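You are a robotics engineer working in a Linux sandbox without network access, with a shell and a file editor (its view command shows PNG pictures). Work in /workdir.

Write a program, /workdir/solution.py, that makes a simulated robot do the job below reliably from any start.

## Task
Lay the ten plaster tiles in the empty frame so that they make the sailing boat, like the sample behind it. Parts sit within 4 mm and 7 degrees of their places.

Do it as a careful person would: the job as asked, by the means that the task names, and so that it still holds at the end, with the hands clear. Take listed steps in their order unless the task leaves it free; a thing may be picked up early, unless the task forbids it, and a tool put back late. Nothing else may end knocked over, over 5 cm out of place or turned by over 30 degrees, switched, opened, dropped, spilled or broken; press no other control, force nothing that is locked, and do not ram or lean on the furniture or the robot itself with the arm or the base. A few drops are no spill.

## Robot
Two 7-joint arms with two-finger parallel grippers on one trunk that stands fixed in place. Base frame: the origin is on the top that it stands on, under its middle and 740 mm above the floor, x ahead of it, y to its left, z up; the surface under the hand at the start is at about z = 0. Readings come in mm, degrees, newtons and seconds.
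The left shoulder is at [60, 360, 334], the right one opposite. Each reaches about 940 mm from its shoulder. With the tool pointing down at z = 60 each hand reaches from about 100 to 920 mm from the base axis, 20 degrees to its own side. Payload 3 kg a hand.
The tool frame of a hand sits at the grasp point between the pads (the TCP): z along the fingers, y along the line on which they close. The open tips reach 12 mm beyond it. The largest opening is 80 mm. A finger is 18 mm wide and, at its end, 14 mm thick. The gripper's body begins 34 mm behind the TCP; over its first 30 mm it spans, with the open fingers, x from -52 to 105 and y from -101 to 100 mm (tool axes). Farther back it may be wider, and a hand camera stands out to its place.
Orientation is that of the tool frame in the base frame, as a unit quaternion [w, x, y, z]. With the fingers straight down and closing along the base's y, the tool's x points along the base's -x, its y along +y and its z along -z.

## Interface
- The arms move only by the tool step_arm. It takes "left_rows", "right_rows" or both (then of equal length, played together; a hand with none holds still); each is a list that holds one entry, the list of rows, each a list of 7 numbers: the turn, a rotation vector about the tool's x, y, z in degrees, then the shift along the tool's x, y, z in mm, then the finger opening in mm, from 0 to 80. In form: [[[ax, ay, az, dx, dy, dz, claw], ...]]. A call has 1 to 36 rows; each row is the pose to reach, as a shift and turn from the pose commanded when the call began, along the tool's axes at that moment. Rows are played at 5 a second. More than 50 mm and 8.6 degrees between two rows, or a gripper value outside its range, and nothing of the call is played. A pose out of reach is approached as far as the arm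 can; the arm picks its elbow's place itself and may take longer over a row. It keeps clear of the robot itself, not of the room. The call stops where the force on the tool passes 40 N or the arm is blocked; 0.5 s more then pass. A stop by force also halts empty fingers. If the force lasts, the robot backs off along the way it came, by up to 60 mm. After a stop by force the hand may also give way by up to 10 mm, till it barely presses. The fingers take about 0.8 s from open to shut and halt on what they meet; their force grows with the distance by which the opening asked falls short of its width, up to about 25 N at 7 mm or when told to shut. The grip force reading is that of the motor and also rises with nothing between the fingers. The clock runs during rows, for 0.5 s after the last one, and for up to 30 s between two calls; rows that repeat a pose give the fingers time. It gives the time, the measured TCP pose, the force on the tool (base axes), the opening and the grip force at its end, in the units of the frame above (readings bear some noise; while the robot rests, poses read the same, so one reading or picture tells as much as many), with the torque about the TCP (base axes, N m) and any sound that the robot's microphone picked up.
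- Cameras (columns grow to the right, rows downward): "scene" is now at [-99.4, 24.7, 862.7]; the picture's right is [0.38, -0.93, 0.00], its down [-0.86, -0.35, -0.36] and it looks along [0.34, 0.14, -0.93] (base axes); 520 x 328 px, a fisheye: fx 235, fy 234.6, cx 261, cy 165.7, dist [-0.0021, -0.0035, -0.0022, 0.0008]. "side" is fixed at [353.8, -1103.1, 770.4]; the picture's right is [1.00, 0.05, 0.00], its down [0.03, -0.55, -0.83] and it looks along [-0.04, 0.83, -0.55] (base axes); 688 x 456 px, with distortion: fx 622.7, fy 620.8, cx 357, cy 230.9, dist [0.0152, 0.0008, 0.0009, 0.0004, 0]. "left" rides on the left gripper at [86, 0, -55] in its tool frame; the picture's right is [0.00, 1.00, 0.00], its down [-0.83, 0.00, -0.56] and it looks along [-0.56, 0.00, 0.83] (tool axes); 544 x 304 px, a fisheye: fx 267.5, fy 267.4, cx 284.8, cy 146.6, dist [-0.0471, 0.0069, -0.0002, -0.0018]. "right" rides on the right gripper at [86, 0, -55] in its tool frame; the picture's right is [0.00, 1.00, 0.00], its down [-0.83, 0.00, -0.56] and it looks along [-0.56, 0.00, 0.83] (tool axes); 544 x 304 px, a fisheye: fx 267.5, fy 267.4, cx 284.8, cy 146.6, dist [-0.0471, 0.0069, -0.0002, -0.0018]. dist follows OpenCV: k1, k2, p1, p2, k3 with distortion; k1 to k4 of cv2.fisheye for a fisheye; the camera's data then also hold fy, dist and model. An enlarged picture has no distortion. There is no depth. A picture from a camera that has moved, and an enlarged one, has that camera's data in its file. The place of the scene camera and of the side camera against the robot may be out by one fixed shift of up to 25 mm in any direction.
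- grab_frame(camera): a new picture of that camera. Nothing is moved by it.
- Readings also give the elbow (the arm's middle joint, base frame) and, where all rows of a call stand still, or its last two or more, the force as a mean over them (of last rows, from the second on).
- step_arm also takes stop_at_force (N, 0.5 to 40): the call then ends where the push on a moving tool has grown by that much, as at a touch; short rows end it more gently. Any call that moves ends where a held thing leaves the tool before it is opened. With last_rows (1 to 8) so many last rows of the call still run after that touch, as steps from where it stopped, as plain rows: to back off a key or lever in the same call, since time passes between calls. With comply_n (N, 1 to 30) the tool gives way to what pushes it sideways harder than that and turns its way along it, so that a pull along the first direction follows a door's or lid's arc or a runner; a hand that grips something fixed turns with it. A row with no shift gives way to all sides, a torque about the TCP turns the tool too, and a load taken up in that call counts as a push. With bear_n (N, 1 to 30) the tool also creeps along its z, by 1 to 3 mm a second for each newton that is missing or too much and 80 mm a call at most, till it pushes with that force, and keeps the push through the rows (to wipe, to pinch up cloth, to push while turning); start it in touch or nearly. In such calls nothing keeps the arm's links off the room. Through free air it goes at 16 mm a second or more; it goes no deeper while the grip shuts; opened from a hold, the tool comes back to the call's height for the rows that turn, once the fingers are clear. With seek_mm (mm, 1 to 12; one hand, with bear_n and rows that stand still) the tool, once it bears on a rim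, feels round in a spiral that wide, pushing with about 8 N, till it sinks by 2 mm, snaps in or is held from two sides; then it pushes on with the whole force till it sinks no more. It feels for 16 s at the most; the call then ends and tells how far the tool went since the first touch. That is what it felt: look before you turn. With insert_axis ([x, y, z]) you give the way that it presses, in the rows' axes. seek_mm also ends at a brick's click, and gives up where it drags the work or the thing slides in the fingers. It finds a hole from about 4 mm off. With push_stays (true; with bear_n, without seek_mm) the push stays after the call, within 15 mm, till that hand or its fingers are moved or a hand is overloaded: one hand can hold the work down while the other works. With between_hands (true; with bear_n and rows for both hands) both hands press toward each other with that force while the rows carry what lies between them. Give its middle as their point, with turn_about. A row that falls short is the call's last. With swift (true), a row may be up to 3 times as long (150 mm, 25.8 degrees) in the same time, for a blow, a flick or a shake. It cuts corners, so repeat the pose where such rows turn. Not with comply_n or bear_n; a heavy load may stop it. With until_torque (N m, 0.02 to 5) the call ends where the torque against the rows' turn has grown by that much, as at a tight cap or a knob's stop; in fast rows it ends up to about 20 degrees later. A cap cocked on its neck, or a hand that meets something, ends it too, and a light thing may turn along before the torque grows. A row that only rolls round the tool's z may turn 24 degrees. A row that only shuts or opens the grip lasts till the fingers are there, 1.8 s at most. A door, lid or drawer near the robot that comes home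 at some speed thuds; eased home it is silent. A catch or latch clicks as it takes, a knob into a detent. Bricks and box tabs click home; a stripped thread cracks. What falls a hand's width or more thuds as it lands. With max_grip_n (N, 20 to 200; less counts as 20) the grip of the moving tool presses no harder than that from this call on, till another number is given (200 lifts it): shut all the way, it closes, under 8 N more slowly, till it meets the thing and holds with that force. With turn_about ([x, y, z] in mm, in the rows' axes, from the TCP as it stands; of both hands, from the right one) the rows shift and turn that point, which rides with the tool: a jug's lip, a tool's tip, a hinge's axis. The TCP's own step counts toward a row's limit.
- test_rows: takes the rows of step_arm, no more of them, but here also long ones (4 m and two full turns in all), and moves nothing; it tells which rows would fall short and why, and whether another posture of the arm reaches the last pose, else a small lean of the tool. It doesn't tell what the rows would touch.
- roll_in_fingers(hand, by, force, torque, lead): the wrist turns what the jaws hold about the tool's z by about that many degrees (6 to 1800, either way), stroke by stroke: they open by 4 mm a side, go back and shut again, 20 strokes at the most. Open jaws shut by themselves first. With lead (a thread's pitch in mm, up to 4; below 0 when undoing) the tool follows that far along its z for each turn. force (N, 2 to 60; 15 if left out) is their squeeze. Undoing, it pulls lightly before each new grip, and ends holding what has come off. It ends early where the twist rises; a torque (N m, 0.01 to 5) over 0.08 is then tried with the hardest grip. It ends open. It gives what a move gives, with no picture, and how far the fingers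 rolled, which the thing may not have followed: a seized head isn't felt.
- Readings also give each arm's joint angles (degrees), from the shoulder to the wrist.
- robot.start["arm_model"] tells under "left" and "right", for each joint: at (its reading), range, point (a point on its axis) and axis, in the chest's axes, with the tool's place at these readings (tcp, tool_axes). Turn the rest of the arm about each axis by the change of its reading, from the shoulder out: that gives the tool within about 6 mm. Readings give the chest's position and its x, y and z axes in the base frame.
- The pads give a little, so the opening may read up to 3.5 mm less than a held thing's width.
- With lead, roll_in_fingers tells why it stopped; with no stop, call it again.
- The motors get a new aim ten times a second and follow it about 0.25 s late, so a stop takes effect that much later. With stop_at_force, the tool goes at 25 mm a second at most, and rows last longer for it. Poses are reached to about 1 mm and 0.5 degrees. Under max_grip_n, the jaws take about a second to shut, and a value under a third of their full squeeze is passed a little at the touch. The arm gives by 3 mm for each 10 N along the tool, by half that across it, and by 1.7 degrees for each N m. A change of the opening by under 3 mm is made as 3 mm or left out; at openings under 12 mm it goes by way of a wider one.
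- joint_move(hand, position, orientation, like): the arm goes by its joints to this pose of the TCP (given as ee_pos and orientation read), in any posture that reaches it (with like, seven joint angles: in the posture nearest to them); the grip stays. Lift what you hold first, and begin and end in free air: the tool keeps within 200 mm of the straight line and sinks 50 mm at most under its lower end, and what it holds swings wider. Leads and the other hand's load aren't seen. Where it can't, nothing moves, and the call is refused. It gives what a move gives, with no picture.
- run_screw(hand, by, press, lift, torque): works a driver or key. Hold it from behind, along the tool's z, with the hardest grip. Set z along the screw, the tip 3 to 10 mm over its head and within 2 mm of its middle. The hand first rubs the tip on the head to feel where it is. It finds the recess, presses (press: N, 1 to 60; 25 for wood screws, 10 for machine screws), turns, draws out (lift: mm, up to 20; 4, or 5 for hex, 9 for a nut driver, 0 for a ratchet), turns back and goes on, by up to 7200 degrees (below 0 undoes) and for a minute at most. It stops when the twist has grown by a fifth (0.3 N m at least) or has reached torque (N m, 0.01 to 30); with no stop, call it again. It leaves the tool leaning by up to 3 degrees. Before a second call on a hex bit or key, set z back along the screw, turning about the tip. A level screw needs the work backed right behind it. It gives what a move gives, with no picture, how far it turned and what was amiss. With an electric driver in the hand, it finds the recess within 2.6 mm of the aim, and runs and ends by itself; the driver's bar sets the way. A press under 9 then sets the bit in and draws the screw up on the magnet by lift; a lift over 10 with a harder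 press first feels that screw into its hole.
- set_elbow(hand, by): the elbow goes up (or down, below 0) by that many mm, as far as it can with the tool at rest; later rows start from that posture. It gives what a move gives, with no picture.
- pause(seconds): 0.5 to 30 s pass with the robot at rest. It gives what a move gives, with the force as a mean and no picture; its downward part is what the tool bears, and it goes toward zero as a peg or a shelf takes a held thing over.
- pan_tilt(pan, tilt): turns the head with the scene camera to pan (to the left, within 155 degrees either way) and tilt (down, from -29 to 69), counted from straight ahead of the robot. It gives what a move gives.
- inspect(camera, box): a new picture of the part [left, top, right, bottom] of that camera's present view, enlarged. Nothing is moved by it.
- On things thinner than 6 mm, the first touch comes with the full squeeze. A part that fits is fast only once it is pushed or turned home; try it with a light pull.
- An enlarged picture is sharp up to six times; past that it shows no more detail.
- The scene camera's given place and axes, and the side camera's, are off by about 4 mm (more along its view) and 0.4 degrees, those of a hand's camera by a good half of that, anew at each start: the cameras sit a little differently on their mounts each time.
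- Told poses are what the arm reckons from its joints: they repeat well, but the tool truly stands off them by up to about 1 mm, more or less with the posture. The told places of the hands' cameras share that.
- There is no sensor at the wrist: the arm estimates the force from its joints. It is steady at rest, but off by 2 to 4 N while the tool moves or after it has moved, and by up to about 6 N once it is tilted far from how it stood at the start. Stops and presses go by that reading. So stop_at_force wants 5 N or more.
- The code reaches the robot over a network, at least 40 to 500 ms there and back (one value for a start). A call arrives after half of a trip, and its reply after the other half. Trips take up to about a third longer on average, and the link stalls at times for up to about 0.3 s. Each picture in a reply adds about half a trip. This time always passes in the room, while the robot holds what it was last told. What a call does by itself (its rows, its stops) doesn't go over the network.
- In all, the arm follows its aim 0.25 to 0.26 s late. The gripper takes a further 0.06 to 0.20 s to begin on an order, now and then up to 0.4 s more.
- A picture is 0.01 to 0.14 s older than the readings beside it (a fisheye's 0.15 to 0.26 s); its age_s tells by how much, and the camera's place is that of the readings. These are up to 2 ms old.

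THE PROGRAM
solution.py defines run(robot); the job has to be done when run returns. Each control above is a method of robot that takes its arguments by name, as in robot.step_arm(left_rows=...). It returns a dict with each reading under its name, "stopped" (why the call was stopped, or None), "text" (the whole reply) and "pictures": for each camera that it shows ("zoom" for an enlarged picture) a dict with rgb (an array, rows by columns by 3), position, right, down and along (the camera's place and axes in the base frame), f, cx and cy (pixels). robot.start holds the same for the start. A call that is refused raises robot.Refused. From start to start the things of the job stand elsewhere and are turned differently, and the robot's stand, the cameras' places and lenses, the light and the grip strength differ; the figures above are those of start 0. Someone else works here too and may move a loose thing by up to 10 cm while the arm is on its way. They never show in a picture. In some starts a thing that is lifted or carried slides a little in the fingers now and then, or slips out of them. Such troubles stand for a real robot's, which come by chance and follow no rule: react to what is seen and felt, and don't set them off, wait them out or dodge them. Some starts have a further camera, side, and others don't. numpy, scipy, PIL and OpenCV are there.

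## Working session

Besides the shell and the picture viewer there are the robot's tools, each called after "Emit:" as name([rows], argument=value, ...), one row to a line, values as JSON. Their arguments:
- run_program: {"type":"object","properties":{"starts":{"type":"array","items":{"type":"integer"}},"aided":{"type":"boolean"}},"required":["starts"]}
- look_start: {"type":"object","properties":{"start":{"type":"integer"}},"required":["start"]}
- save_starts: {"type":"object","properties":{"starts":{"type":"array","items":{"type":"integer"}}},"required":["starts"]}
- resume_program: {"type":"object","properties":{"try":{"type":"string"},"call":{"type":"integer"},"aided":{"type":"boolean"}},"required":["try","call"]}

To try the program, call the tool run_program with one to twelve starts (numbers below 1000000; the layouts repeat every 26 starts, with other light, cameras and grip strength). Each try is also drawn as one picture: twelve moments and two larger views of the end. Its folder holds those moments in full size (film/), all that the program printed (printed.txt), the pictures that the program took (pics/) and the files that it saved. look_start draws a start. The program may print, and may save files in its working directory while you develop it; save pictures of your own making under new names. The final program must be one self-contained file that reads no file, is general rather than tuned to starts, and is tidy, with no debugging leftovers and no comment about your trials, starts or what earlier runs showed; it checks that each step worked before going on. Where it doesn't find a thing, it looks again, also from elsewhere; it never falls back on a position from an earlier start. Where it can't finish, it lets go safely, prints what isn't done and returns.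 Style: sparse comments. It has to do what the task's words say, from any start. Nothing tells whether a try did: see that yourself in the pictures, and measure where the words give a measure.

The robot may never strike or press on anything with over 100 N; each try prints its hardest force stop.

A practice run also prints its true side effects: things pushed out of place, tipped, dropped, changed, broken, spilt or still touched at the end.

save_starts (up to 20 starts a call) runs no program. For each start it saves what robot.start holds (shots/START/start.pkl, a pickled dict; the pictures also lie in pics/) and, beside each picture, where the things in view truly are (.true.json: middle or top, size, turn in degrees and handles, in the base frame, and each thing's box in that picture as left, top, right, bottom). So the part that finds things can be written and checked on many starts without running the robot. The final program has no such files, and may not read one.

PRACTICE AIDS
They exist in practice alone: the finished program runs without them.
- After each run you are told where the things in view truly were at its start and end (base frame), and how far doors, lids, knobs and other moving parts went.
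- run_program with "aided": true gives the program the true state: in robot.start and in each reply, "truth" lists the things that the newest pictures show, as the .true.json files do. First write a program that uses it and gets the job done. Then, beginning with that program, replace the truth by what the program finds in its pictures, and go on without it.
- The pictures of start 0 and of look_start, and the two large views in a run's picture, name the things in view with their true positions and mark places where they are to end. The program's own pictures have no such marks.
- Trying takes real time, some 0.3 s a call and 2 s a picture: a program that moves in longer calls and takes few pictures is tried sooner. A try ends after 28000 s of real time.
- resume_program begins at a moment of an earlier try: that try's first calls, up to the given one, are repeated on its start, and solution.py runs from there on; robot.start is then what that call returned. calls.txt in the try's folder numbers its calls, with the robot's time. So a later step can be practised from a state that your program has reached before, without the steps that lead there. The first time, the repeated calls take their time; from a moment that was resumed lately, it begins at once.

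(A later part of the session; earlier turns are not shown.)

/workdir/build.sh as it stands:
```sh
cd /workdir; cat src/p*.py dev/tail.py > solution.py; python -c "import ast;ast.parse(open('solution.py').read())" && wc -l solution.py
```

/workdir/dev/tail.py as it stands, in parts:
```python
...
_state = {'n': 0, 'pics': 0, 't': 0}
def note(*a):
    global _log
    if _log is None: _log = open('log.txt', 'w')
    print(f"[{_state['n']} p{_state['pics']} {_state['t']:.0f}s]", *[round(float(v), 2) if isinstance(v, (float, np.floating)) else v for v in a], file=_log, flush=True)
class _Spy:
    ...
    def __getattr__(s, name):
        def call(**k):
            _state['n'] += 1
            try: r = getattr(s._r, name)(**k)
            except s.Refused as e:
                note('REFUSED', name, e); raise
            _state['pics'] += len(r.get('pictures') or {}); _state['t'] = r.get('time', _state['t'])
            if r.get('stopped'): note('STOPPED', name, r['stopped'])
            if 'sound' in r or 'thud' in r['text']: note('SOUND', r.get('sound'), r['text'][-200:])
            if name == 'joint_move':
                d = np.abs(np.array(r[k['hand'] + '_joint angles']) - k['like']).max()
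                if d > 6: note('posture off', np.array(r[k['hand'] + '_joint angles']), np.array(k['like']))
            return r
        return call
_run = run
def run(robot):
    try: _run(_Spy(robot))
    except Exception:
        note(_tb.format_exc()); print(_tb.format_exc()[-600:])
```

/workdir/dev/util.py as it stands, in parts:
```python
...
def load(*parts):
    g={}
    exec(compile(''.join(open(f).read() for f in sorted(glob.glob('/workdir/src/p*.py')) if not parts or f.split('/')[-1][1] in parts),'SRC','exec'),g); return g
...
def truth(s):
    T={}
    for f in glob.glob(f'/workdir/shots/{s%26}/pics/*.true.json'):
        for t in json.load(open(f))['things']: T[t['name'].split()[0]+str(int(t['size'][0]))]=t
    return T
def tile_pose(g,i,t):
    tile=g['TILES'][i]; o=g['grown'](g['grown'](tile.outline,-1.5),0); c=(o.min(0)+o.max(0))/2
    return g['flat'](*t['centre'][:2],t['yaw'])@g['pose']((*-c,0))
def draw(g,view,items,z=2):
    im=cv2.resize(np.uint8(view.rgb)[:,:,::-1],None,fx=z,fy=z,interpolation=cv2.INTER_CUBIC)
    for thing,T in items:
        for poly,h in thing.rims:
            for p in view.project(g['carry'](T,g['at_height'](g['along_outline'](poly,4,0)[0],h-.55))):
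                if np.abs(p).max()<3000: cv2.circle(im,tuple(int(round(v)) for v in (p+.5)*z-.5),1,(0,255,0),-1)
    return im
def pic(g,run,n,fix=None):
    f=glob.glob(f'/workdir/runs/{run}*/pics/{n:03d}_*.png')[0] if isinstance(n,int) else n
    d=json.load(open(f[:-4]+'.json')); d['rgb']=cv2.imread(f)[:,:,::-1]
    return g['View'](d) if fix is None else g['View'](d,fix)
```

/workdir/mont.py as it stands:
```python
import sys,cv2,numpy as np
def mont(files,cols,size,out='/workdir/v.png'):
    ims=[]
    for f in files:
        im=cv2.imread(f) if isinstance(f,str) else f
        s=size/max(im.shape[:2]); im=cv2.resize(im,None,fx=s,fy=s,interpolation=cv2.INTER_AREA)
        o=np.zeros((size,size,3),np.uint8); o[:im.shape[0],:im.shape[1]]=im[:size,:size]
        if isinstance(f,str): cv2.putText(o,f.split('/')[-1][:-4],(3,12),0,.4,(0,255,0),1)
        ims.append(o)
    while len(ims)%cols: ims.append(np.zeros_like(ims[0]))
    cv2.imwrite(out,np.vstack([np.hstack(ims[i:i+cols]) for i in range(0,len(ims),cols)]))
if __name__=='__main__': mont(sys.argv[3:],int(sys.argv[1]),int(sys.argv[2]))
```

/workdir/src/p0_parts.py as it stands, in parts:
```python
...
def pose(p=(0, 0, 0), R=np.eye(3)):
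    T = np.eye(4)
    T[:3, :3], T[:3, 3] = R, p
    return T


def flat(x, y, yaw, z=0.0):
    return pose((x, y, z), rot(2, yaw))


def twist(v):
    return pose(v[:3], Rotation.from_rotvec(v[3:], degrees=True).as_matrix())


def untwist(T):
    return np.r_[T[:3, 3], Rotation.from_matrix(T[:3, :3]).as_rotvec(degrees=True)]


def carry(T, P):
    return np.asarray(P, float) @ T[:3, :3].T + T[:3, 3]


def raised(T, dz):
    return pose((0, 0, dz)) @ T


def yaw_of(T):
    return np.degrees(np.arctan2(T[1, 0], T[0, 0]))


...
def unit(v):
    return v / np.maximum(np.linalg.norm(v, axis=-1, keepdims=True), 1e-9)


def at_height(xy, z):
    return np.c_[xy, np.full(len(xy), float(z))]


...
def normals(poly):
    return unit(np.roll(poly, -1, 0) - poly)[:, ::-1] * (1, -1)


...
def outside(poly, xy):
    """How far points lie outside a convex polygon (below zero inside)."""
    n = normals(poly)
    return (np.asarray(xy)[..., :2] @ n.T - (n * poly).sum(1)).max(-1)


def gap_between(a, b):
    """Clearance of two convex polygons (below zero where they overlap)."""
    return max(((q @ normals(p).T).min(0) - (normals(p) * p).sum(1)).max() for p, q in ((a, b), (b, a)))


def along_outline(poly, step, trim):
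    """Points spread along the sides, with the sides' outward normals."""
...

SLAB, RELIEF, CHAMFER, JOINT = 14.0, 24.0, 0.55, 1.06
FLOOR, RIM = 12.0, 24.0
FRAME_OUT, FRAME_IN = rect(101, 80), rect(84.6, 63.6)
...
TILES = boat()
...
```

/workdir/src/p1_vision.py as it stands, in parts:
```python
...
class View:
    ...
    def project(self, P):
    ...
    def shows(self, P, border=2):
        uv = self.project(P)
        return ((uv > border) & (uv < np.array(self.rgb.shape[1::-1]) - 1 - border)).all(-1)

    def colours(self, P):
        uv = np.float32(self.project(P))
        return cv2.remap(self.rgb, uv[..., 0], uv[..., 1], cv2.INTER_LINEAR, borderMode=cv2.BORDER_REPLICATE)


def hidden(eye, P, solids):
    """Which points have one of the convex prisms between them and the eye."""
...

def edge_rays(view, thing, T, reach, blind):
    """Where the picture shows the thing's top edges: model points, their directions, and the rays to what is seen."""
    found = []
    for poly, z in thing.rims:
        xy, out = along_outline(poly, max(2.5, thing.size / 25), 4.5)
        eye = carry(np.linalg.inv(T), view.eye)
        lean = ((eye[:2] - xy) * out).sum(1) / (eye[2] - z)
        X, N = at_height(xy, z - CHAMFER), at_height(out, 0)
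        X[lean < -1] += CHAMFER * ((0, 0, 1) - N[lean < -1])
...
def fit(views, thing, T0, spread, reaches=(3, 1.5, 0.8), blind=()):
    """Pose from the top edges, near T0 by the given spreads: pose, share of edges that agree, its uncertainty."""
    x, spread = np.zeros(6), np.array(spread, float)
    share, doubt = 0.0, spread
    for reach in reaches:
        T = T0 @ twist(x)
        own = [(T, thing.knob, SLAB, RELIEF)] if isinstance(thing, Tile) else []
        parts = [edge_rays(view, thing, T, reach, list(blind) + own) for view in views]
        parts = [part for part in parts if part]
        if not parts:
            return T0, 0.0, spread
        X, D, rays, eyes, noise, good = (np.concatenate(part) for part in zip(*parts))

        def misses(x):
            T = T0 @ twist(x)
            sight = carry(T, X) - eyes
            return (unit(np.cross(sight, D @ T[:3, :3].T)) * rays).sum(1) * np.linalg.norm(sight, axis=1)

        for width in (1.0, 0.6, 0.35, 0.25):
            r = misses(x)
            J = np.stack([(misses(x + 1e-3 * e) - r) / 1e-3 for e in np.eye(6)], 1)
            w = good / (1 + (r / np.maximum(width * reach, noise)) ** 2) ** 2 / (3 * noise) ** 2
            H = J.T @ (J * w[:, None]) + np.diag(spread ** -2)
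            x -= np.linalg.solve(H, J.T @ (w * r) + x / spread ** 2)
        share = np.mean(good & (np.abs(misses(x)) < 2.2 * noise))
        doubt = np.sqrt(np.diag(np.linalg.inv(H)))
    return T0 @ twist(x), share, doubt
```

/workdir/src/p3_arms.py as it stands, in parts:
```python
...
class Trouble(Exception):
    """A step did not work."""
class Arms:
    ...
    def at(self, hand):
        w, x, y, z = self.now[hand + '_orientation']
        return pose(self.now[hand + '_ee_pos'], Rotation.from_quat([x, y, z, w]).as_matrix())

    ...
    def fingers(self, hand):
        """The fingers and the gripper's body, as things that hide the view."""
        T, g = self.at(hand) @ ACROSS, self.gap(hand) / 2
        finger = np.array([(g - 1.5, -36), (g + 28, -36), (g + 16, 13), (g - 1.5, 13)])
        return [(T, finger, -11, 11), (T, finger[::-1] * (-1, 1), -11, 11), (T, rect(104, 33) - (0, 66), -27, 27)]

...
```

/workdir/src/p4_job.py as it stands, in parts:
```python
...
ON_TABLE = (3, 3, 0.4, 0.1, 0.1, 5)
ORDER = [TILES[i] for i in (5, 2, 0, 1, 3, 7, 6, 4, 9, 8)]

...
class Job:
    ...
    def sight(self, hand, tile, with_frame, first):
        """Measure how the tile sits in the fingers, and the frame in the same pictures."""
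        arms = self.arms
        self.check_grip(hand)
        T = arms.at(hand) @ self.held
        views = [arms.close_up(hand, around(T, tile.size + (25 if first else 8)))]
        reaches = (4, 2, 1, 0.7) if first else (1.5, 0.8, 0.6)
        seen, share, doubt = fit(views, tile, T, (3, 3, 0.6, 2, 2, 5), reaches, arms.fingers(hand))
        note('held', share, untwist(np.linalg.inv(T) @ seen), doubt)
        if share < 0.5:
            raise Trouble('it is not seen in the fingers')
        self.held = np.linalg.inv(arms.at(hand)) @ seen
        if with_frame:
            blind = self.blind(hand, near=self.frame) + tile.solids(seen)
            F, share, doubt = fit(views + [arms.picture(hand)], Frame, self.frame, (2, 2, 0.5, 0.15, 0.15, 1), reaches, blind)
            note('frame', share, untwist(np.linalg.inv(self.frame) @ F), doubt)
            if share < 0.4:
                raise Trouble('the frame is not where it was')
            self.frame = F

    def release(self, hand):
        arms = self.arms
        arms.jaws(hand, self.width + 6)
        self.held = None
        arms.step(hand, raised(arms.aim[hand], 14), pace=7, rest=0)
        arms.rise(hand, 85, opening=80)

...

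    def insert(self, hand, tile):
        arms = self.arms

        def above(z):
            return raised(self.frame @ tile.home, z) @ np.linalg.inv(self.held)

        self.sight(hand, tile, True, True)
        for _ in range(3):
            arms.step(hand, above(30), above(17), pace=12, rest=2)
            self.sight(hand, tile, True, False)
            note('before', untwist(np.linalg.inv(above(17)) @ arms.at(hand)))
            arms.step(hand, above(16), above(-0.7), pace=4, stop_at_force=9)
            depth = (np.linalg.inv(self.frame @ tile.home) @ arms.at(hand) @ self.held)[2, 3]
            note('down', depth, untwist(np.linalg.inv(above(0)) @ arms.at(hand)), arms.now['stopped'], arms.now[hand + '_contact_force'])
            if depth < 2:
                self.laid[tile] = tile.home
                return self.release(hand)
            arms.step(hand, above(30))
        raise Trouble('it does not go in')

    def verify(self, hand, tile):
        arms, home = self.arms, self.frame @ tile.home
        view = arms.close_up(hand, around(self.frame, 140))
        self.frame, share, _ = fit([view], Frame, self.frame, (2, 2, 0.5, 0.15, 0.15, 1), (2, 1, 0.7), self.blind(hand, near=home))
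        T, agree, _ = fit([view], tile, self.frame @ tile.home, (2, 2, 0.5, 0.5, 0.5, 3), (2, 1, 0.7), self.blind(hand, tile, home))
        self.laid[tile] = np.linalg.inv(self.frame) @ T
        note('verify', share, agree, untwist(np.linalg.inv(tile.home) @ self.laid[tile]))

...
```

```bash
cd /workdir && cut -c1-260 runs/016_start0/log.txt | head -40; ls runs/016_start0/pics | tail -20
```

```text
[23 p9 26s] calibrated left [ 0.52 -0.27  1.12 -0.33  0.03  0.07  1.75  1.3  -0.01] 0.63 3
[36 p12 48s] calibrated right [-0.11  1.88  1.64 -0.04  0.1   0.09 -2.87 -1.12 -0.03] 0.68 3
[36 p12 48s] survey []
[36 p12 48s] plan small-cloud sky tile left 0 0.0 [ 56.39  56.36  26.13  75.64 -26.92  54.07  38.  ] True [284.65  41.49]
[43 p13 64s] look small-cloud sky tile 0.76 [-0.4  -0.67 -0.01  0.    0.01 -0.34]
[46 p13 68s] grip 15.2 16.21 [ 0.05 -0.06  0.21 -0.05 -0.1   0.04] [-0.7, 1.1, 1.2]
[50 p14 74s] held 0.6 [ 0.24  0.94 -0.29  0.39 -0.24 -0.16] [0.81 0.69 0.5  1.71 1.14 1.73]
[51 p15 74s] frame 0.93 [ 0.21  0.58  0.3  -0.09  0.04  0.4 ] [0.12 0.1  0.11 0.12 0.09 0.08]
[53 p16 76s] held 0.95 [ 0.36  0.35 -0.17  0.13 -0.07  0.14] [0.58 0.61 0.43 1.6  0.86 1.52]
[54 p17 76s] frame 0.9 [-0.42 -0.13 -0.15 -0.06 -0.01 -0.08] [0.14 0.11 0.1  0.12 0.09 0.09]
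[54 p17 76s] before [-0.47 -0.04  0.3  -0.13 -0.13 -0.41]
[55 p17 78s] STOPPED step_arm stopped in row 7 (left hand): the force on the tool changed by as much as was asked; the commanded pose now lies on the row's line, as far along as the tool got
[55 p17 78s] down 1.9 [-0.1   0.16 -1.9  -0.13 -0.13  0.07] stopped in row 7 (left hand): the force on the tool changed by as much as was asked; the commanded pose now lies on the row's line, as far along as the tool got [-1.0, 0.9, 1.6]
[59 p18 82s] verify 0.97 0.63 [-0.08 -0.06  0.01 -0.01 -0.01 -0.22]
[59 p18 82s] plan shell wave tile left 48 0.0 [69.51 60.63 -5.24 61.89  5.41 57.7  86.  ] True [249.43  53.59]
[63 p19 88s] look shell wave tile 0.47 [-0.07 -1.73 -0.07 -0.   -0.    0.61]
[66 p19 92s] grip 14.7 15.52 [ 0.03  0.43 -0.02  0.09  0.13 -0.16] [-0.3, 0.1, 0.6]
[69 p20 98s] held 0.86 [ 2.01  0.83  0.08 -0.26  0.59 -0.61] [1.08 1.07 0.59 1.93 1.87 3.36]
[70 p21 98s] frame 0.82 [ 0.45 -0.02  0.06  0.04 -0.06 -0.12] [0.13 0.16 0.19 0.12 0.09 0.11]
[72 p22 100s] held 0.86 [-0.16  0.04 -0.   -0.05  0.02 -0.03] [1.05 1.03 0.59 1.93 1.86 3.1 ]
[73 p23 100s] frame 0.69 [-0.84 -0.18  0.05  0.08  0.02 -0.04] [0.22 0.19 0.25 0.12 0.12 0.12]
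[73 p23 100s] before [-0.31 -0.61 -0.32 -0.03  0.14  0.23]
[74 p23 101s] STOPPED step_arm stopped in row 5 (left hand): the force on the tool changed by as much as was asked; the commanded pose now lies on the row's line, as far along as the tool got
[74 p23 101s] down 11.51 [ -0.37  -0.54 -11.52  -0.13   0.19   0.23] stopped in row 5 (left hand): the force on the tool changed by as much as was asked; the commanded pose now lies on the row's line, as far along as the tool got [-0.7, 0.5, 1.7]
[77 p24 104s] held 0.71 [ 0.04 -0.    0.    0.01  0.17 -1.39] [1.13 1.05 0.59 1.93 1.86 3.2 ]
[78 p25 104s] frame 0.67 [ 0.13 -0.07  0.04  0.08  0.01 -0.06] [0.23 0.2  0.25 0.12 0.13 0.12]
[78 p25 104s] before [ 0.27  0.1  -0.22  0.12 -0.06  1.05]
[79 p25 106s] STOPPED step_arm stopped in row 4 (left hand): the force on the tool changed by as much as was asked; the commanded pose now lies on the row's line, as far along as the tool got
[79 p25 106s] down 11.52 [  0.29  -0.01 -11.52  -0.04  -0.12   0.02] stopped in row 4 (left hand): the force on the tool changed by as much as was asked; the commanded pose now lies on the row's line, as far along as the tool got [-0.3, 0.6, 1.4]
[82 p26 108s] held 0.86 [ 0.2  -0.05  0.    0.09  0.06 -1.  ] [1.05 1.05 0.59 1.92 1.85 2.98]
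[83 p27 108s] frame 0.67 [-0.01  0.01 -0.06  0.03 -0.    0.08] [0.22 0.19 0.23 0.11 0.12 0.11]
[83 p27 108s] before [-0.51  0.42  0.01 -0.11 -0.11  1.11]
[84 p27 110s] STOPPED step_arm stopped in row 4 (left hand): the force on the tool changed by as much as was asked; the commanded pose now lies on the row's line, as far along as the tool got
[84 p27 110s] down 11.6 [ -0.2    0.4  -11.6   -0.02  -0.17  -0.33] stopped in row 4 (left hand): the force on the tool changed by as much as was asked; the commanded pose now lies on the row's line, as far along as the tool got [-0.8, 0.3, 2.1]
[85 p27 111s] Traceback (most recent call last):
  File "solution.py", line 1242, in run
    try: _run(_Spy(robot))
         ~~~~^^^^^^^^^^^^^
  File "solution.py", line 1213, in run
    Job(robot).run()
071_zoom.json
071_zoom.png
076_zoom.json
076_zoom.png
084_zoom.json
084_zoom.png
085_left.json
085_left.png
087_zoom.json
087_zoom.png
088_left.json
088_left.png
093_zoom.json
093_zoom.png
094_left.json
094_left.png
098_zoom.json
098_zoom.png
099_left.json
099_left.png
```

```bash
cd /workdir && python mont.py 3 500 runs/016_start0/pics/{0[56][0-9],07[0-9],084,087,088}_*.png; ls runs/016_start0/pics/*.png | tail -22 | xargs -n1 basename | tr '\n' ' '
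```

```text
013_zoom.png 018_zoom.png 023_zoom.png 026_zoom.png 034_zoom.png 039_zoom.png 043_zoom.png 052_zoom.png 061_zoom.png 062_left.png 064_zoom.png 065_left.png 071_zoom.png 076_zoom.png 084_zoom.png 085_left.png 087_zoom.png 088_left.png 093_zoom.png 094_left.png 098_zoom.png 099_left.png 
```

View /workdir/v.png

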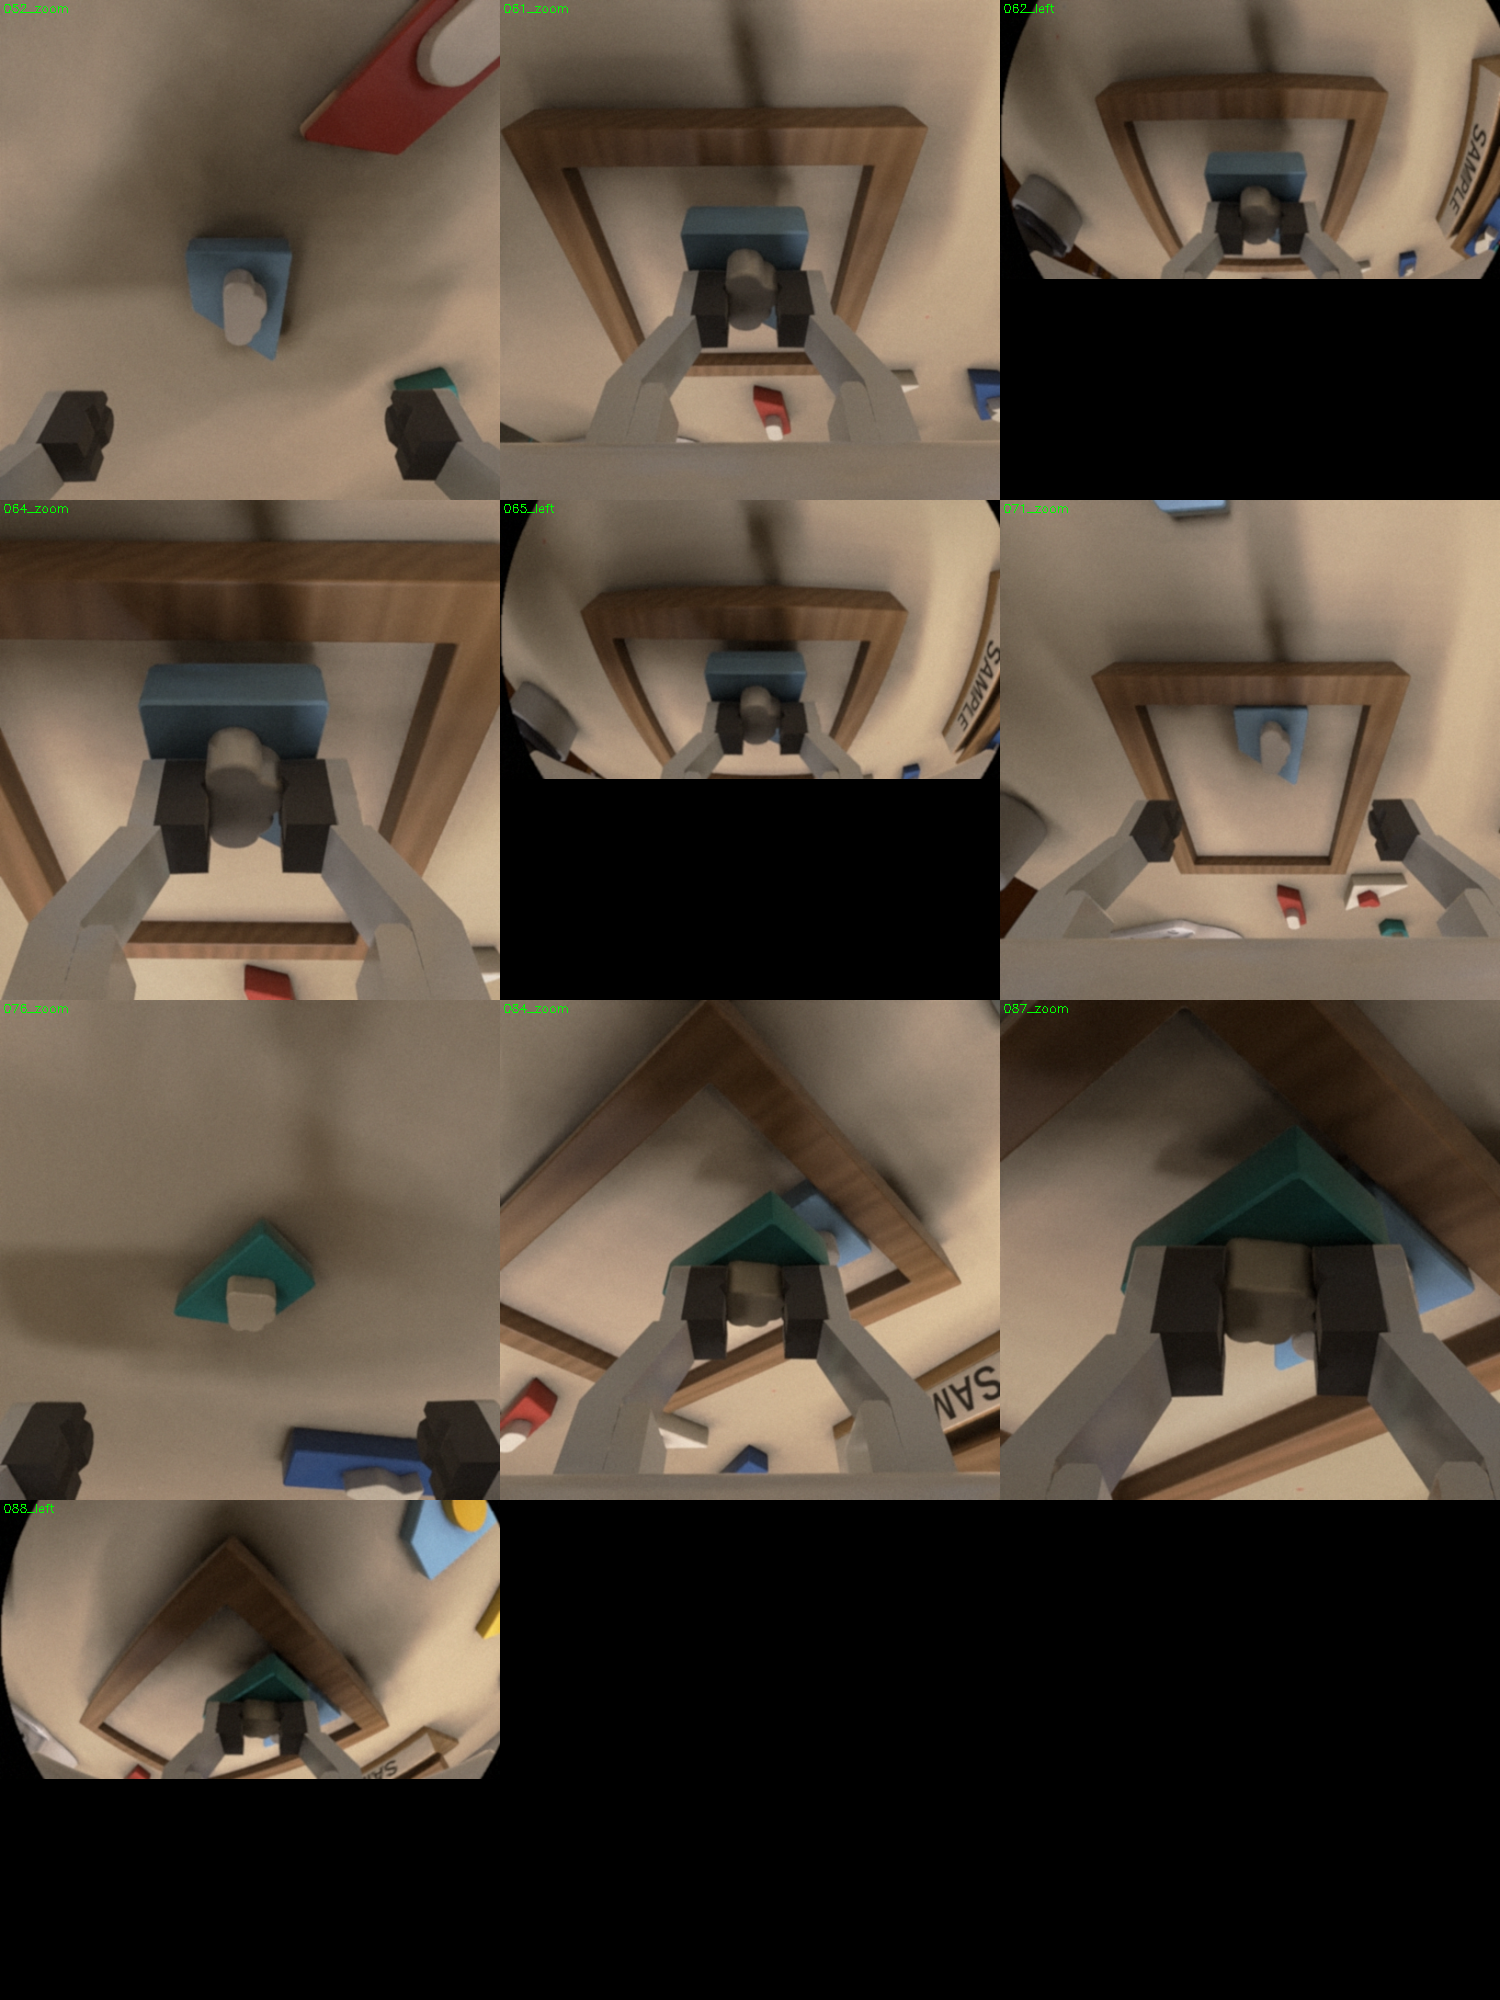

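```bash
cd /workdir && cat > t13.py <<'E'
from dev.util import *
g=load(); globals().update({k:v for k,v in g.items() if not k.startswith('__')})
fx=twist(np.array([0.52,-0.27,1.12,-0.33,0.03,0.07]))
tile=TILES[2]
v=pic(g,'016',76,fx)
t=truth(0)['wave45']; print(t)
T0=tile_pose(g,2,t)
T,s,d=fit([v],tile,T0,(3,3,2,.1,.1,5),(3,1.5,.8)); print(s,untwist(np.linalg.inv(T0)@T),d)
a=draw(g,v,[(tile,T)],3); h,w=a.shape[:2]; a=a[int(h*.35):int(h*.75),int(w*.3):int(w*.7)]
v=pic(g,'016',87,fx)
F=flat(257,-16,-104)
F,s,d=fit([v,pic(g,'016',88,fx)],Frame,F,(3,3,1,.15,.15,2),(4,2,1,.7)); print(s,untwist(F),d)
T=raised(F@tile.home,17)
b=cv2.resize(np.uint8(np.clip(v.rgb*2,0,255))[:,:,::-1],None,fx=2,fy=2,interpolation=cv2.INTER_CUBIC)
for z,col in((13.45,(0,255,0)),(0,(0,0,255)),(2,(255,255,0))):
    for p in v.project(carry(T,at_height(along_outline(tile.outline,1.5,0)[0],z))): cv2.circle(b,tuple(int(round(x)) for x in (p+.5)*2-.5),1,col,-1)
for p in v.project(carry(T,at_height(along_outline(tile.relief,1.5,0)[0],24))): cv2.circle(b,tuple(int(round(x)) for x in (p+.5)*2-.5),1,(255,0,255),-1)
for p in v.project(carry(F,at_height(along_outline(FRAME_IN,1.5,0)[0],24))): cv2.circle(b,tuple(int(round(x)) for x in (p+.5)*2-.5),1,(255,0,255),-1)
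print(v.rgb.shape)
mont([np.uint8(np.clip(a*1.7,0,255)),b],2,950)
E
python t13.py
```

```text
{'name': 'wave tile', 'centre': [374.0, -351.0, 12.0], 'size': [45.0, 28.0, 24.0], 'yaw': -26.0, 'tilt': 0, 'foot_top_z': [0.0, 24.0], 'box': [21, -31, 51, 11]}
0.9444444444444444 [-0.29  0.4  -0.29 -0.   -0.    0.63] [0.32 0.33 0.65 0.1  0.1  0.48]
0.66015625 [ 258.09  -14.77    0.21    0.02   -0.07 -103.49] [0.19 0.19 0.22 0.12 0.11 0.11]
(544, 544, 3)
```

View /workdir/v.png

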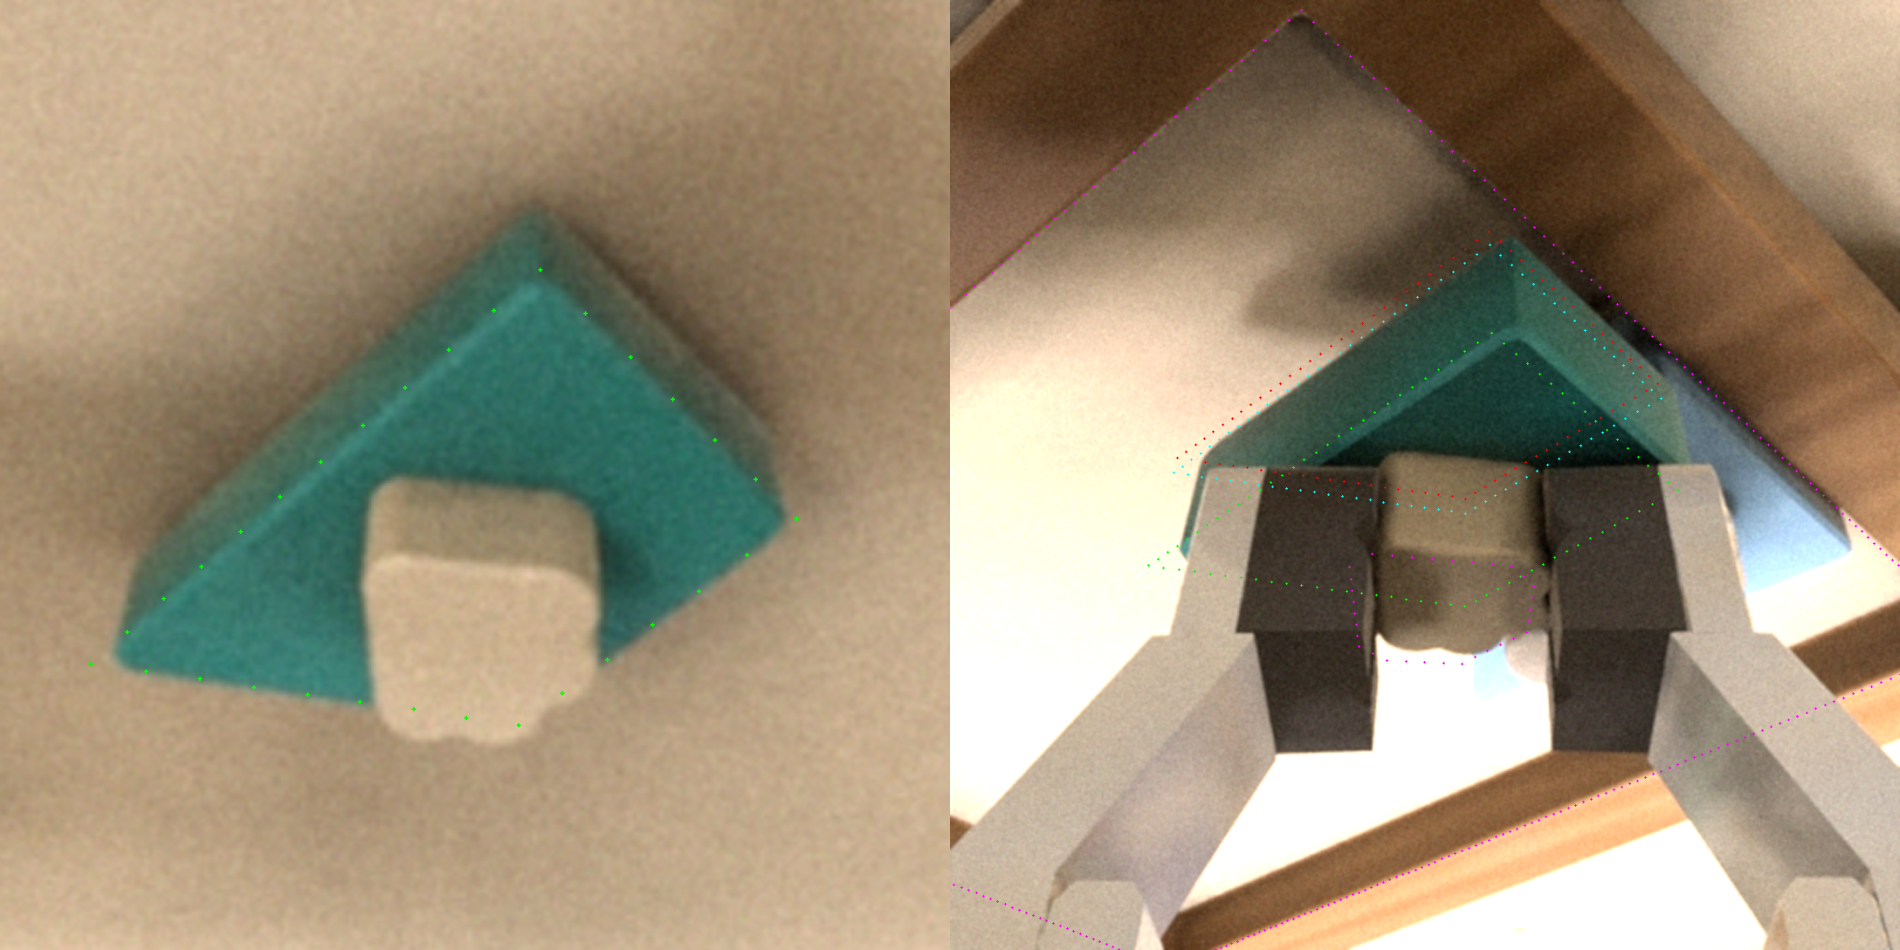

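```bash
cd /workdir && df -h . | tail -1 && python - <<'E'
s=open('src/p1_vision.py').read()
a=s.index("def edge_rays("); b=s.index("        parts = [part for part in parts if part]")
s=s[:a]+'''def edge_rays(view, thing, T, reach, blind, aloft):
    """Where the picture shows the thing's edges: model points, their directions, and the rays to what is seen."""
    found, eye = [], carry(np.linalg.inv(T), view.eye)
    for poly, z in thing.rims:
        xy, out = along_outline(poly, max(1.5 if aloft else 2.5, thing.size / 25), 3 if aloft else 4.5)
        lean = ((eye[:2] - xy) * out).sum(1) / (eye[2] - z)
        X, N = at_height(xy, z - CHAMFER), at_height(out, 0)
        X[lean < -1] += CHAMFER * ((0, 0, 1) - N[lean < -1])
        found.append((X, N, lean, lean > 0.03))
        if aloft:
            near = lean > 0.03
            found.append((at_height(xy[near], FOOT), N[near], lean[near], np.zeros(near.sum(), bool)))
    X, N, lean, facing = (np.concatenate(part) for part in zip(*found))
    P, out, run = carry(T, X), N @ T[:3, :3].T, np.cross((0, 0, 1), N) @ T[:3, :3].T
    uv = view.project(P)
    along, across = view.project(P + run) - uv, view.project(P + out) - uv
    scale = np.abs(along[:, 0] * across[:, 1] - along[:, 1] * across[:, 0]) / np.maximum(np.linalg.norm(along, axis=1), 1e-6)
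    keep = view.shows(P, 5) & (scale > 0.3)
    for side in (-1, 1):
        keep &= ~hidden(view.eye, P + side * (0.6 + reach / 2) * out, blind)
    # A side face that is only a few pixels wide blurs into the edge.
    keep &= ~facing | (lean * 11 * scale > 3)
    if keep.sum() < 4:
        return None
    X, N, P, out, run, scale, facing = (a[keep] for a in (X, N, P, out, run, scale, facing))

    step = np.maximum(0.5 / scale, max(reach / 40, 0.1 * aloft))
    k = np.arange(-48, 49)
    line = P[:, None] + (step[:, None] * k)[..., None] * out[:, None]
    profile = np.mean([view.colours(line + t * run[:, None]) for t in np.linspace(-1.2, 1.2, 7)], 0)
    light = profile.mean(-1) + 8
    falls = -gaussian_filter1d(np.log(light), 1.7, axis=1, order=1)
    hue = np.linalg.norm(gaussian_filter1d(profile / light[..., None], 1.7, axis=1, order=1), axis=-1)
    # In the hand's shade a top may be darker than the side; the step then lies above the chamfer.
    power = np.where(facing[:, None], np.abs(falls) if aloft else falls, np.hypot(hue, 0.3 * falls))
    span = np.maximum(reach / step, 4)[:, None] + (facing * aloft * 2 * CHAMFER / step)[:, None]
    peak = (power >= np.roll(power, 1, 1)) & (power > np.roll(power, -1, 1)) & (np.abs(k) <= span)
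    rank = np.where(peak, power * np.exp(-0.5 * (k / span) ** 2), 0)
    i, rows = np.clip(rank.argmax(1), 1, len(k) - 2), np.arange(len(P))
    a, b, c = (power[rows, i + d] for d in (-1, 0, 1))
    offset = (k[i] + np.clip(0.5 * (a - c) / np.minimum(a - 2 * b + c, -1e-9), -1, 1)) * step
    X = X + (facing & (falls[rows, i] < 0))[:, None] * CHAMFER * ((0, 0, 1) - N)
    rays = unit(P + offset[:, None] * out - view.eye)
    noise = np.hypot(0.15 if aloft else 0.1, 0.25 / scale)
    return X, np.cross((0, 0, 1), N), rays, np.tile(view.eye, (len(X), 1)), noise, rank.max(1) > 0.003


def fit(views, thing, T0, spread, reaches=(3, 1.5, 0.8), blind=(), aloft=False):
    """Pose from the edges, near T0 by the given spreads: pose, share of edges that agree, its uncertainty."""
    x, spread = np.zeros(6), np.array(spread, float)
    share, doubt = 0.0, spread
    for reach in reaches:
        T = T0 @ twist(x)
        own = [(T, thing.knob, SLAB, RELIEF)] if isinstance(thing, Tile) else []
        parts = [edge_rays(view, thing, T, reach, list(blind) + own, aloft) for view in views]
'''+s[b:]
open('src/p1_vision.py','w').write(s)
s=open('src/p0_parts.py').read()
s=s.replace("SLAB, RELIEF, CHAMFER, JOINT = 14.0, 24.0, 0.55, 1.06","SLAB, RELIEF, CHAMFER, FOOT, JOINT = 14.0, 24.0, 0.55, 1.5, 1.06")
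s=s.replace('''def gap_between(a, b):
    """Clearance of two convex polygons (below zero where they overlap)."""
    return max(((q @ normals(p).T).min(0) - (normals(p) * p).sum(1)).max() for p, q in ((a, b), (b, a)))
''','''def gap_between(a, b, shift=(0, 0)):
    """Clearance of two convex polygons (below zero where they overlap), the first one shifted."""
    n = np.vstack([normals(b), -normals(a)])
    return ((a @ n.T).min(0) - (b @ n.T).max(0) + np.asarray(shift) @ n.T).max(-1)


def outline_at(T, poly):
    return carry(T, at_height(poly, 0))[:, :2]
''')
s=s.replace('''def raised(T, dz):''','''def level(T, z=0.0):
    return flat(*T[:2, 3], yaw_of(T), z)


def raised(T, dz):''')
open('src/p0_parts.py','w').write(s)

s=open('src/p4_job.py').read()
s=s.replace("(5, 2, 0, 1, 3, 7, 6, 4, 9, 8)","(0, 1, 2, 5, 6, 3, 7, 4, 9, 8)")
s=s.replace("fit(views, tile, T, (3, 3, 0.6, 2, 2, 5), reaches, arms.fingers(hand))","fit(views, tile, T, (3, 3, 0.3, 0.5, 0.5, 5), reaches, arms.fingers(hand), True)")
s=s.replace("Frame, self.frame, (2, 2, 0.5, 0.15, 0.15, 1)","Frame, level(self.frame), (2, 2, 0.5, 0.15, 0.15, 1)")
a=s.index("    def insert("); b=s.index("    def verify(")
s=s[:a]+'''    def seats(self, tile):
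        """Where on the frame a tile has most room to go down, and where it then leaves most room for the rest."""
        shifts = np.array(list(product(np.arange(-4, 4.1, 0.2), repeat=2)))
        outline, far = outline_at(tile.home, tile.outline), np.linalg.norm(shifts, axis=1)
        gaps = [-outside(FRAME_IN, outline + shifts[:, None]).max(1)]
        gaps += [gap_between(outline, outline_at(T, other.outline), shifts) for other, T in self.laid.items()]
        room = np.min(gaps, 0)
        wanted = sum(np.exp(-gap_between(outline, outline_at(other.home, other.outline), shifts).clip(0) / 1.5)
                     for other in TILES if other is not tile and other not in self.laid)
        seat = shifts[np.argmin(wanted + 0.03 * far ** 2 + 5 * np.maximum(0, 0.3 - room) + np.maximum(0, far - 1.8))]
        entry = shifts[np.argmax(np.minimum(room, 2.5) - 0.08 * np.linalg.norm(shifts - seat, axis=1))]
        note('seats', entry, seat, room[np.abs(shifts - entry).sum(1).argmin()], room[np.abs(shifts - seat).sum(1).argmin()])
        return entry, seat

    def insert(self, hand, tile):
        arms = self.arms

        def above(xy, z):
            return self.frame @ pose((*xy, z)) @ tile.home @ np.linalg.inv(self.held)

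        self.sight(hand, tile, True, True)
        entry, seat = self.seats(tile)
        for _ in range(3):
            arms.step(hand, above(entry, 30), above(entry, 17), pace=12, rest=2)
            self.sight(hand, tile, True, False)
            note('before', untwist(np.linalg.inv(above(entry, 17)) @ arms.at(hand)))
            arms.step(hand, above(entry, 16), above(entry, 1.5), pace=4, stop_at_force=9)
            depth = (np.linalg.inv(self.frame @ tile.home) @ arms.at(hand) @ self.held)[2, 3]
            note('down', depth, untwist(np.linalg.inv(above(entry, 0)) @ arms.at(hand)), arms.now[hand + '_contact_force'])
            if depth < 5:
                arms.step(hand, above(seat, 1.0), above(seat, 0), pace=1.5)
                note('seated', untwist(np.linalg.inv(above(seat, 0)) @ arms.at(hand)), arms.now[hand + '_contact_force'])
                self.laid[tile] = pose((*seat, 0)) @ tile.home
                return self.release(hand)
            arms.step(hand, above(entry, 30))
        raise Trouble('it does not go in')

'''+s[b:]
s=s.replace("""        self.laid[tile] = np.linalg.inv(self.frame) @ T
        note('verify', share, agree, untwist(np.linalg.inv(tile.home) @ self.laid[tile]))""","""        note('verify', share, agree, untwist(np.linalg.inv(tile.home) @ np.linalg.inv(self.frame) @ T), 'err', untwist(np.linalg.inv(self.frame @ self.laid[tile]) @ T)[:2])
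        self.laid[tile] = np.linalg.inv(self.frame) @ T""")
s=s.replace("fit([view], tile, self.frame @ tile.home,","fit([view], tile, self.frame @ self.laid[tile],")
open('src/p4_job.py','w').write(s)
s=open('dev/tail.py').read()
s=s.replace("_run = run\n","""import pickle as _pk
_fits = []
_fit = fit
def fit(views, thing, T0, spread, reaches=(3, 1.5, 0.8), blind=(), aloft=False):
    r = _fit(views, thing, T0, spread, reaches, blind, aloft)
    if views[0].eye[2] < 400:
        _fits.append(dict(n=_state['n'], views=[(v.told, v.T, v.f, v.centre) for v in views], thing=TILES.index(thing) if thing in TILES else -1,
                          T0=T0, spread=spread, reaches=reaches, blind=list(blind), aloft=aloft, out=r))
    return r
_run = run
""")
s=s.replace("print(_tb.format_exc()[-600:])","print(_tb.format_exc()[-200:])\n    _pk.dump(_fits, open('fits.pkl', 'wb'))")
s=s.replace("note('STOPPED', name, r['stopped'])","note('STOPPED', name, r['stopped'][:110])")
open('dev/tail.py','w').write(s)
E
cat >> dev/util.py <<'E'
def fits(g,run):
    d=glob.glob(f'/workdir/runs/{run}*')[0]
    metas=[(f,json.load(open(f))) for f in sorted(glob.glob(d+'/pics/*.json')) if 'true' not in f]
    for r in pickle.load(open(d+'/fits.pkl','rb')):
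        def get(r=r):
            out=[]
            for told,T,f,c in r['views']:
                fn=min(metas,key=lambda m:np.abs(np.array(m[1]['position'])-told[:3,3]).sum()+abs(m[1]['f']-f[0])+abs(m[1]['cx']-c[0])+np.abs(np.array(m[1]['along'])-told[:3,2]).sum()*100)[0]
                v=pic(g,run,fn[:-5]+'.png'); v.T=T; v.file=fn; out.append(v)
            return out
        r['get']=get; r['obj']=g['Frame'] if r['thing']<0 else g['TILES'][r['thing']]
        yield r
E
sh build.sh
```

```text
/dev/vda        252G  1.8G   80G   3% /
1282 solution.py
```

Emit:
run_program(starts=[0])

```text
start 0: the program ran to its end; ended at 78 s after 62 calls; force stops 0; side effects: bt sea l is still touched; picture: runs/017_start0/film.png
truly, at the start (base frame, mm): plaque frame middle [257.0, -16.0, 12.0], turned -104.0 degrees; sea tile middle [339.0, 313.0, 12.0], turned 108.0 degrees; sea tile middle [449.0, -249.0, 12.0], turned -77.0 degrees; wave tile middle [374.0, -351.0, 12.0], turned -26.0 degrees; wave tile middle [88.0, 202.0, 12.0], turned -25.0 degrees; hull tile middle [239.0, -244.0, 12.0], turned 85.0 degrees; sail tile middle [341.0, -221.0, 12.0], turned 167.0 degrees; sail tile middle [396.0, 190.0, 12.0], turned -76.0 degrees; sky tile middle [250.0, -362.0, 12.0], turned -50.0 degrees; sky tile middle [496.0, 193.0, 12.0], turned -51.0 degrees; sky tile middle [261.0, 186.0, 12.0], turned -12.0 degrees; art brush middle [703.0, -475.0, 125.0], turned 5.0 degrees; art brush middle [710.0, -485.0, 126.0], turned 8.0 degrees; art brush middle [695.0, -508.0, 126.0], turned -72.0 degrees; art brush middle [705.0, -502.0, 126.0], turned -41.0 degrees; sample plaque middle [521.0, -29.0, 93.0], turned -86.0 degrees
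truly, at the end (base frame, mm): plaque frame middle [257.0, -15.0, 12.0], turned -104.0 degrees; sea tile middle [217.0, 37.0, 51.0], turned -103.0 degrees; sea tile middle [449.0, -249.0, 12.0], turned -77.0 degrees; wave tile middle [374.0, -351.0, 12.0], turned -26.0 degrees; wave tile middle [88.0, 202.0, 12.0], turned -25.0 degrees; hull tile middle [239.0, -244.0, 12.0], turned 85.0 degrees; sail tile middle [341.0, -221.0, 12.0], turned 167.0 degrees; sail tile middle [396.0, 190.0, 12.0], turned -76.0 degrees; sky tile middle [250.0, -362.0, 12.0], turned -50.0 degrees; sky tile middle [496.0, 193.0, 12.0], turned -51.0 degrees; sky tile middle [261.0, 186.0, 12.0], turned -12.0 degrees; sample plaque middle [521.0, -29.0, 93.0], turned -86.0 degrees
.py", line 1227, in lay
    self.insert(hand, tile)
    ~~~~~~~~~~~^^^^^^^^^^^^
  File "solution.py", line 1203, in insert
    raise Trouble('it does not go in')
<run_path>.Trouble: it does not go in
```

```bash
cd /workdir && grep -v '^ ' runs/017_start0/log.txt | cut -c1-200 | head -40; cat > t14.py <<'E'
from dev.util import *
g=load(); globals().update({k:v for k,v in g.items() if not k.startswith('__')})
run=sys.argv[1]; ns=[int(a) for a in sys.argv[2:]]
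ims=[]
for r in fits(g,run):
    if r['n'] not in ns: continue
    vs=r['get'](); v=vs[0]
    T,s,d=fit(vs,r['obj'],r['T0'],r['spread'],r['reaches'],r['blind'],r['aloft'])
    print(r['n'],r['thing'],round(s,2),untwist(np.linalg.inv(r['T0'])@T),d)
    k=150/np.percentile(v.rgb,60)
    b=cv2.resize(np.uint8(np.clip(v.rgb*k,0,255))[:,:,::-1],None,fx=2,fy=2,interpolation=cv2.INTER_CUBIC)
    th=r['obj']; own=[(T,th.knob,14,24)] if r['thing']>=0 else []
    e=edge_rays(v,th,T,r['reaches'][-1],r['blind']+own,r['aloft'])
    if e:
        X,D,rays,eyes,noise,good=e
        for p,q,ok in zip(v.project(carry(T,X)),v.project(eyes+rays*100),good):
            cv2.circle(b,tuple(int(round(x)) for x in (p+.5)*2-.5),2,(0,255,0),-1)
            cv2.circle(b,tuple(int(round(x)) for x in (q+.5)*2-.5),2,(0,0,255) if ok else (255,0,0),-1)
    ims.append(b)
mont(ims,min(len(ims),3),900 if len(ims)<3 else 640)
E
python t14.py 017 51 52
```

```text
[23 p9 26s] calibrated left [ 0.33 -0.42  1.06 -0.36  0.08 -0.02  1.87  1.07  0.07] 0.49 3
[36 p12 47s] calibrated right [-0.25  1.75  1.68 -0.05  0.1   0.07 -2.91  0.6  -0.03] 0.55 3
[36 p12 47s] survey []
[36 p12 47s] plan orange-fish sea tile right 270 0.0 [69.95 50.28 -3.32 81.02  3.4  48.8  48.  ] True [220.13  39.33]
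[39 p13 55s] look orange-fish sea tile 0.79 [ 0.24  0.1  -0.25  0.    0.    0.32]
[42 p13 59s] grip 30.1 31.15 [-0.18 -0.11 -0.29 -0.23 -0.04 -0.04] [-0.9, 0.7, 2.2]
[46 p14 66s] held 0.91 [ 2.34  3.32  0.03  0.24  0.   -0.27] [0.32 0.32 0.29 0.44 0.49 0.53]
[47 p15 66s] frame 0.82 [-0.21  0.72 -0.35 -0.02  0.02  0.19] [0.13 0.32 0.16 0.13 0.13 0.16]
[47 p15 66s] seats [1.4 1.4] [-0.8 -0.8] 2.53 0.33
[49 p16 68s] held 0.97 [-0.48 -0.17  0.06  0.15  0.01  0.03] [0.3  0.3  0.27 0.43 0.49 0.53]
[50 p17 68s] frame 0.99 [ 0.16 -0.28  0.27  0.01 -0.03 -0.08] [0.15 0.33 0.19 0.14 0.12 0.16]
[50 p17 68s] before [ 0.19 -0.26  0.03  0.12  0.33  0.13]
[51 p17 70s] STOPPED step_arm stopped in row 4 (right hand): the force on the tool changed by as much as was asked; the commanded pose now l
[51 p17 70s] down 13.46 [  0.87  -0.39 -13.48   0.07  -0.12   0.13] [-0.2, -0.7, 0.9]
[54 p18 72s] held 0.93 [-0.06  0.15  0.06  0.11  0.   -0.  ] [0.32 0.29 0.25 0.42 0.49 0.54]
[55 p19 72s] frame 0.98 [-0.36  0.05  0.14 -0.   -0.01  0.06] [0.15 0.29 0.19 0.14 0.11 0.15]
[55 p19 72s] before [-0.82  0.56  0.13  0.08 -0.01  0.19]
[56 p19 74s] STOPPED step_arm stopped in row 3 (right hand): the force on the tool changed by as much as was asked; the commanded pose now l
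[56 p19 74s] down 15.38 [ -0.6    0.44 -15.37   0.08  -0.01   0.19] [-1.9, 1.3, 2.0]
[59 p20 76s] held 0.86 [ 0.07  0.2  -0.03 -0.14 -0.01  0.08] [0.31 0.29 0.27 0.42 0.49 0.54]
[60 p21 76s] frame 0.96 [ 0.17  0.1  -0.18 -0.   -0.   -0.04] [0.15 0.31 0.19 0.14 0.12 0.15]
[60 p21 76s] before [-0.69  0.09 -0.34 -0.15 -0.01 -0.4 ]
[61 p21 78s] STOPPED step_arm stopped in row 3 (right hand): the force on the tool changed by as much as was asked; the commanded pose now l
[61 p21 78s] down 15.65 [ -0.62   0.01 -15.64  -0.15  -0.01  -0.4 ] [-2.1, 0.1, 2.7]
[62 p21 78s] Traceback (most recent call last):
<run_path>.Trouble: it does not go in
Traceback (most recent call last):
  File "/workdir/t14.py", line 20, in <module>
    mont(ims,min(len(ims),3),900 if len(ims)<3 else 640)
    ~~~~^^^^^^^^^^^^^^^^^^^^^^^^^^^^^^^^^^^^^^^^^^^^^^^^
  File "/workdir/mont.py", line 10, in mont
    while len(ims)%cols: ims.append(np.zeros_like(ims[0]))
          ~~~~~~~~^~~~~
ZeroDivisionError: integer modulo by zero
```

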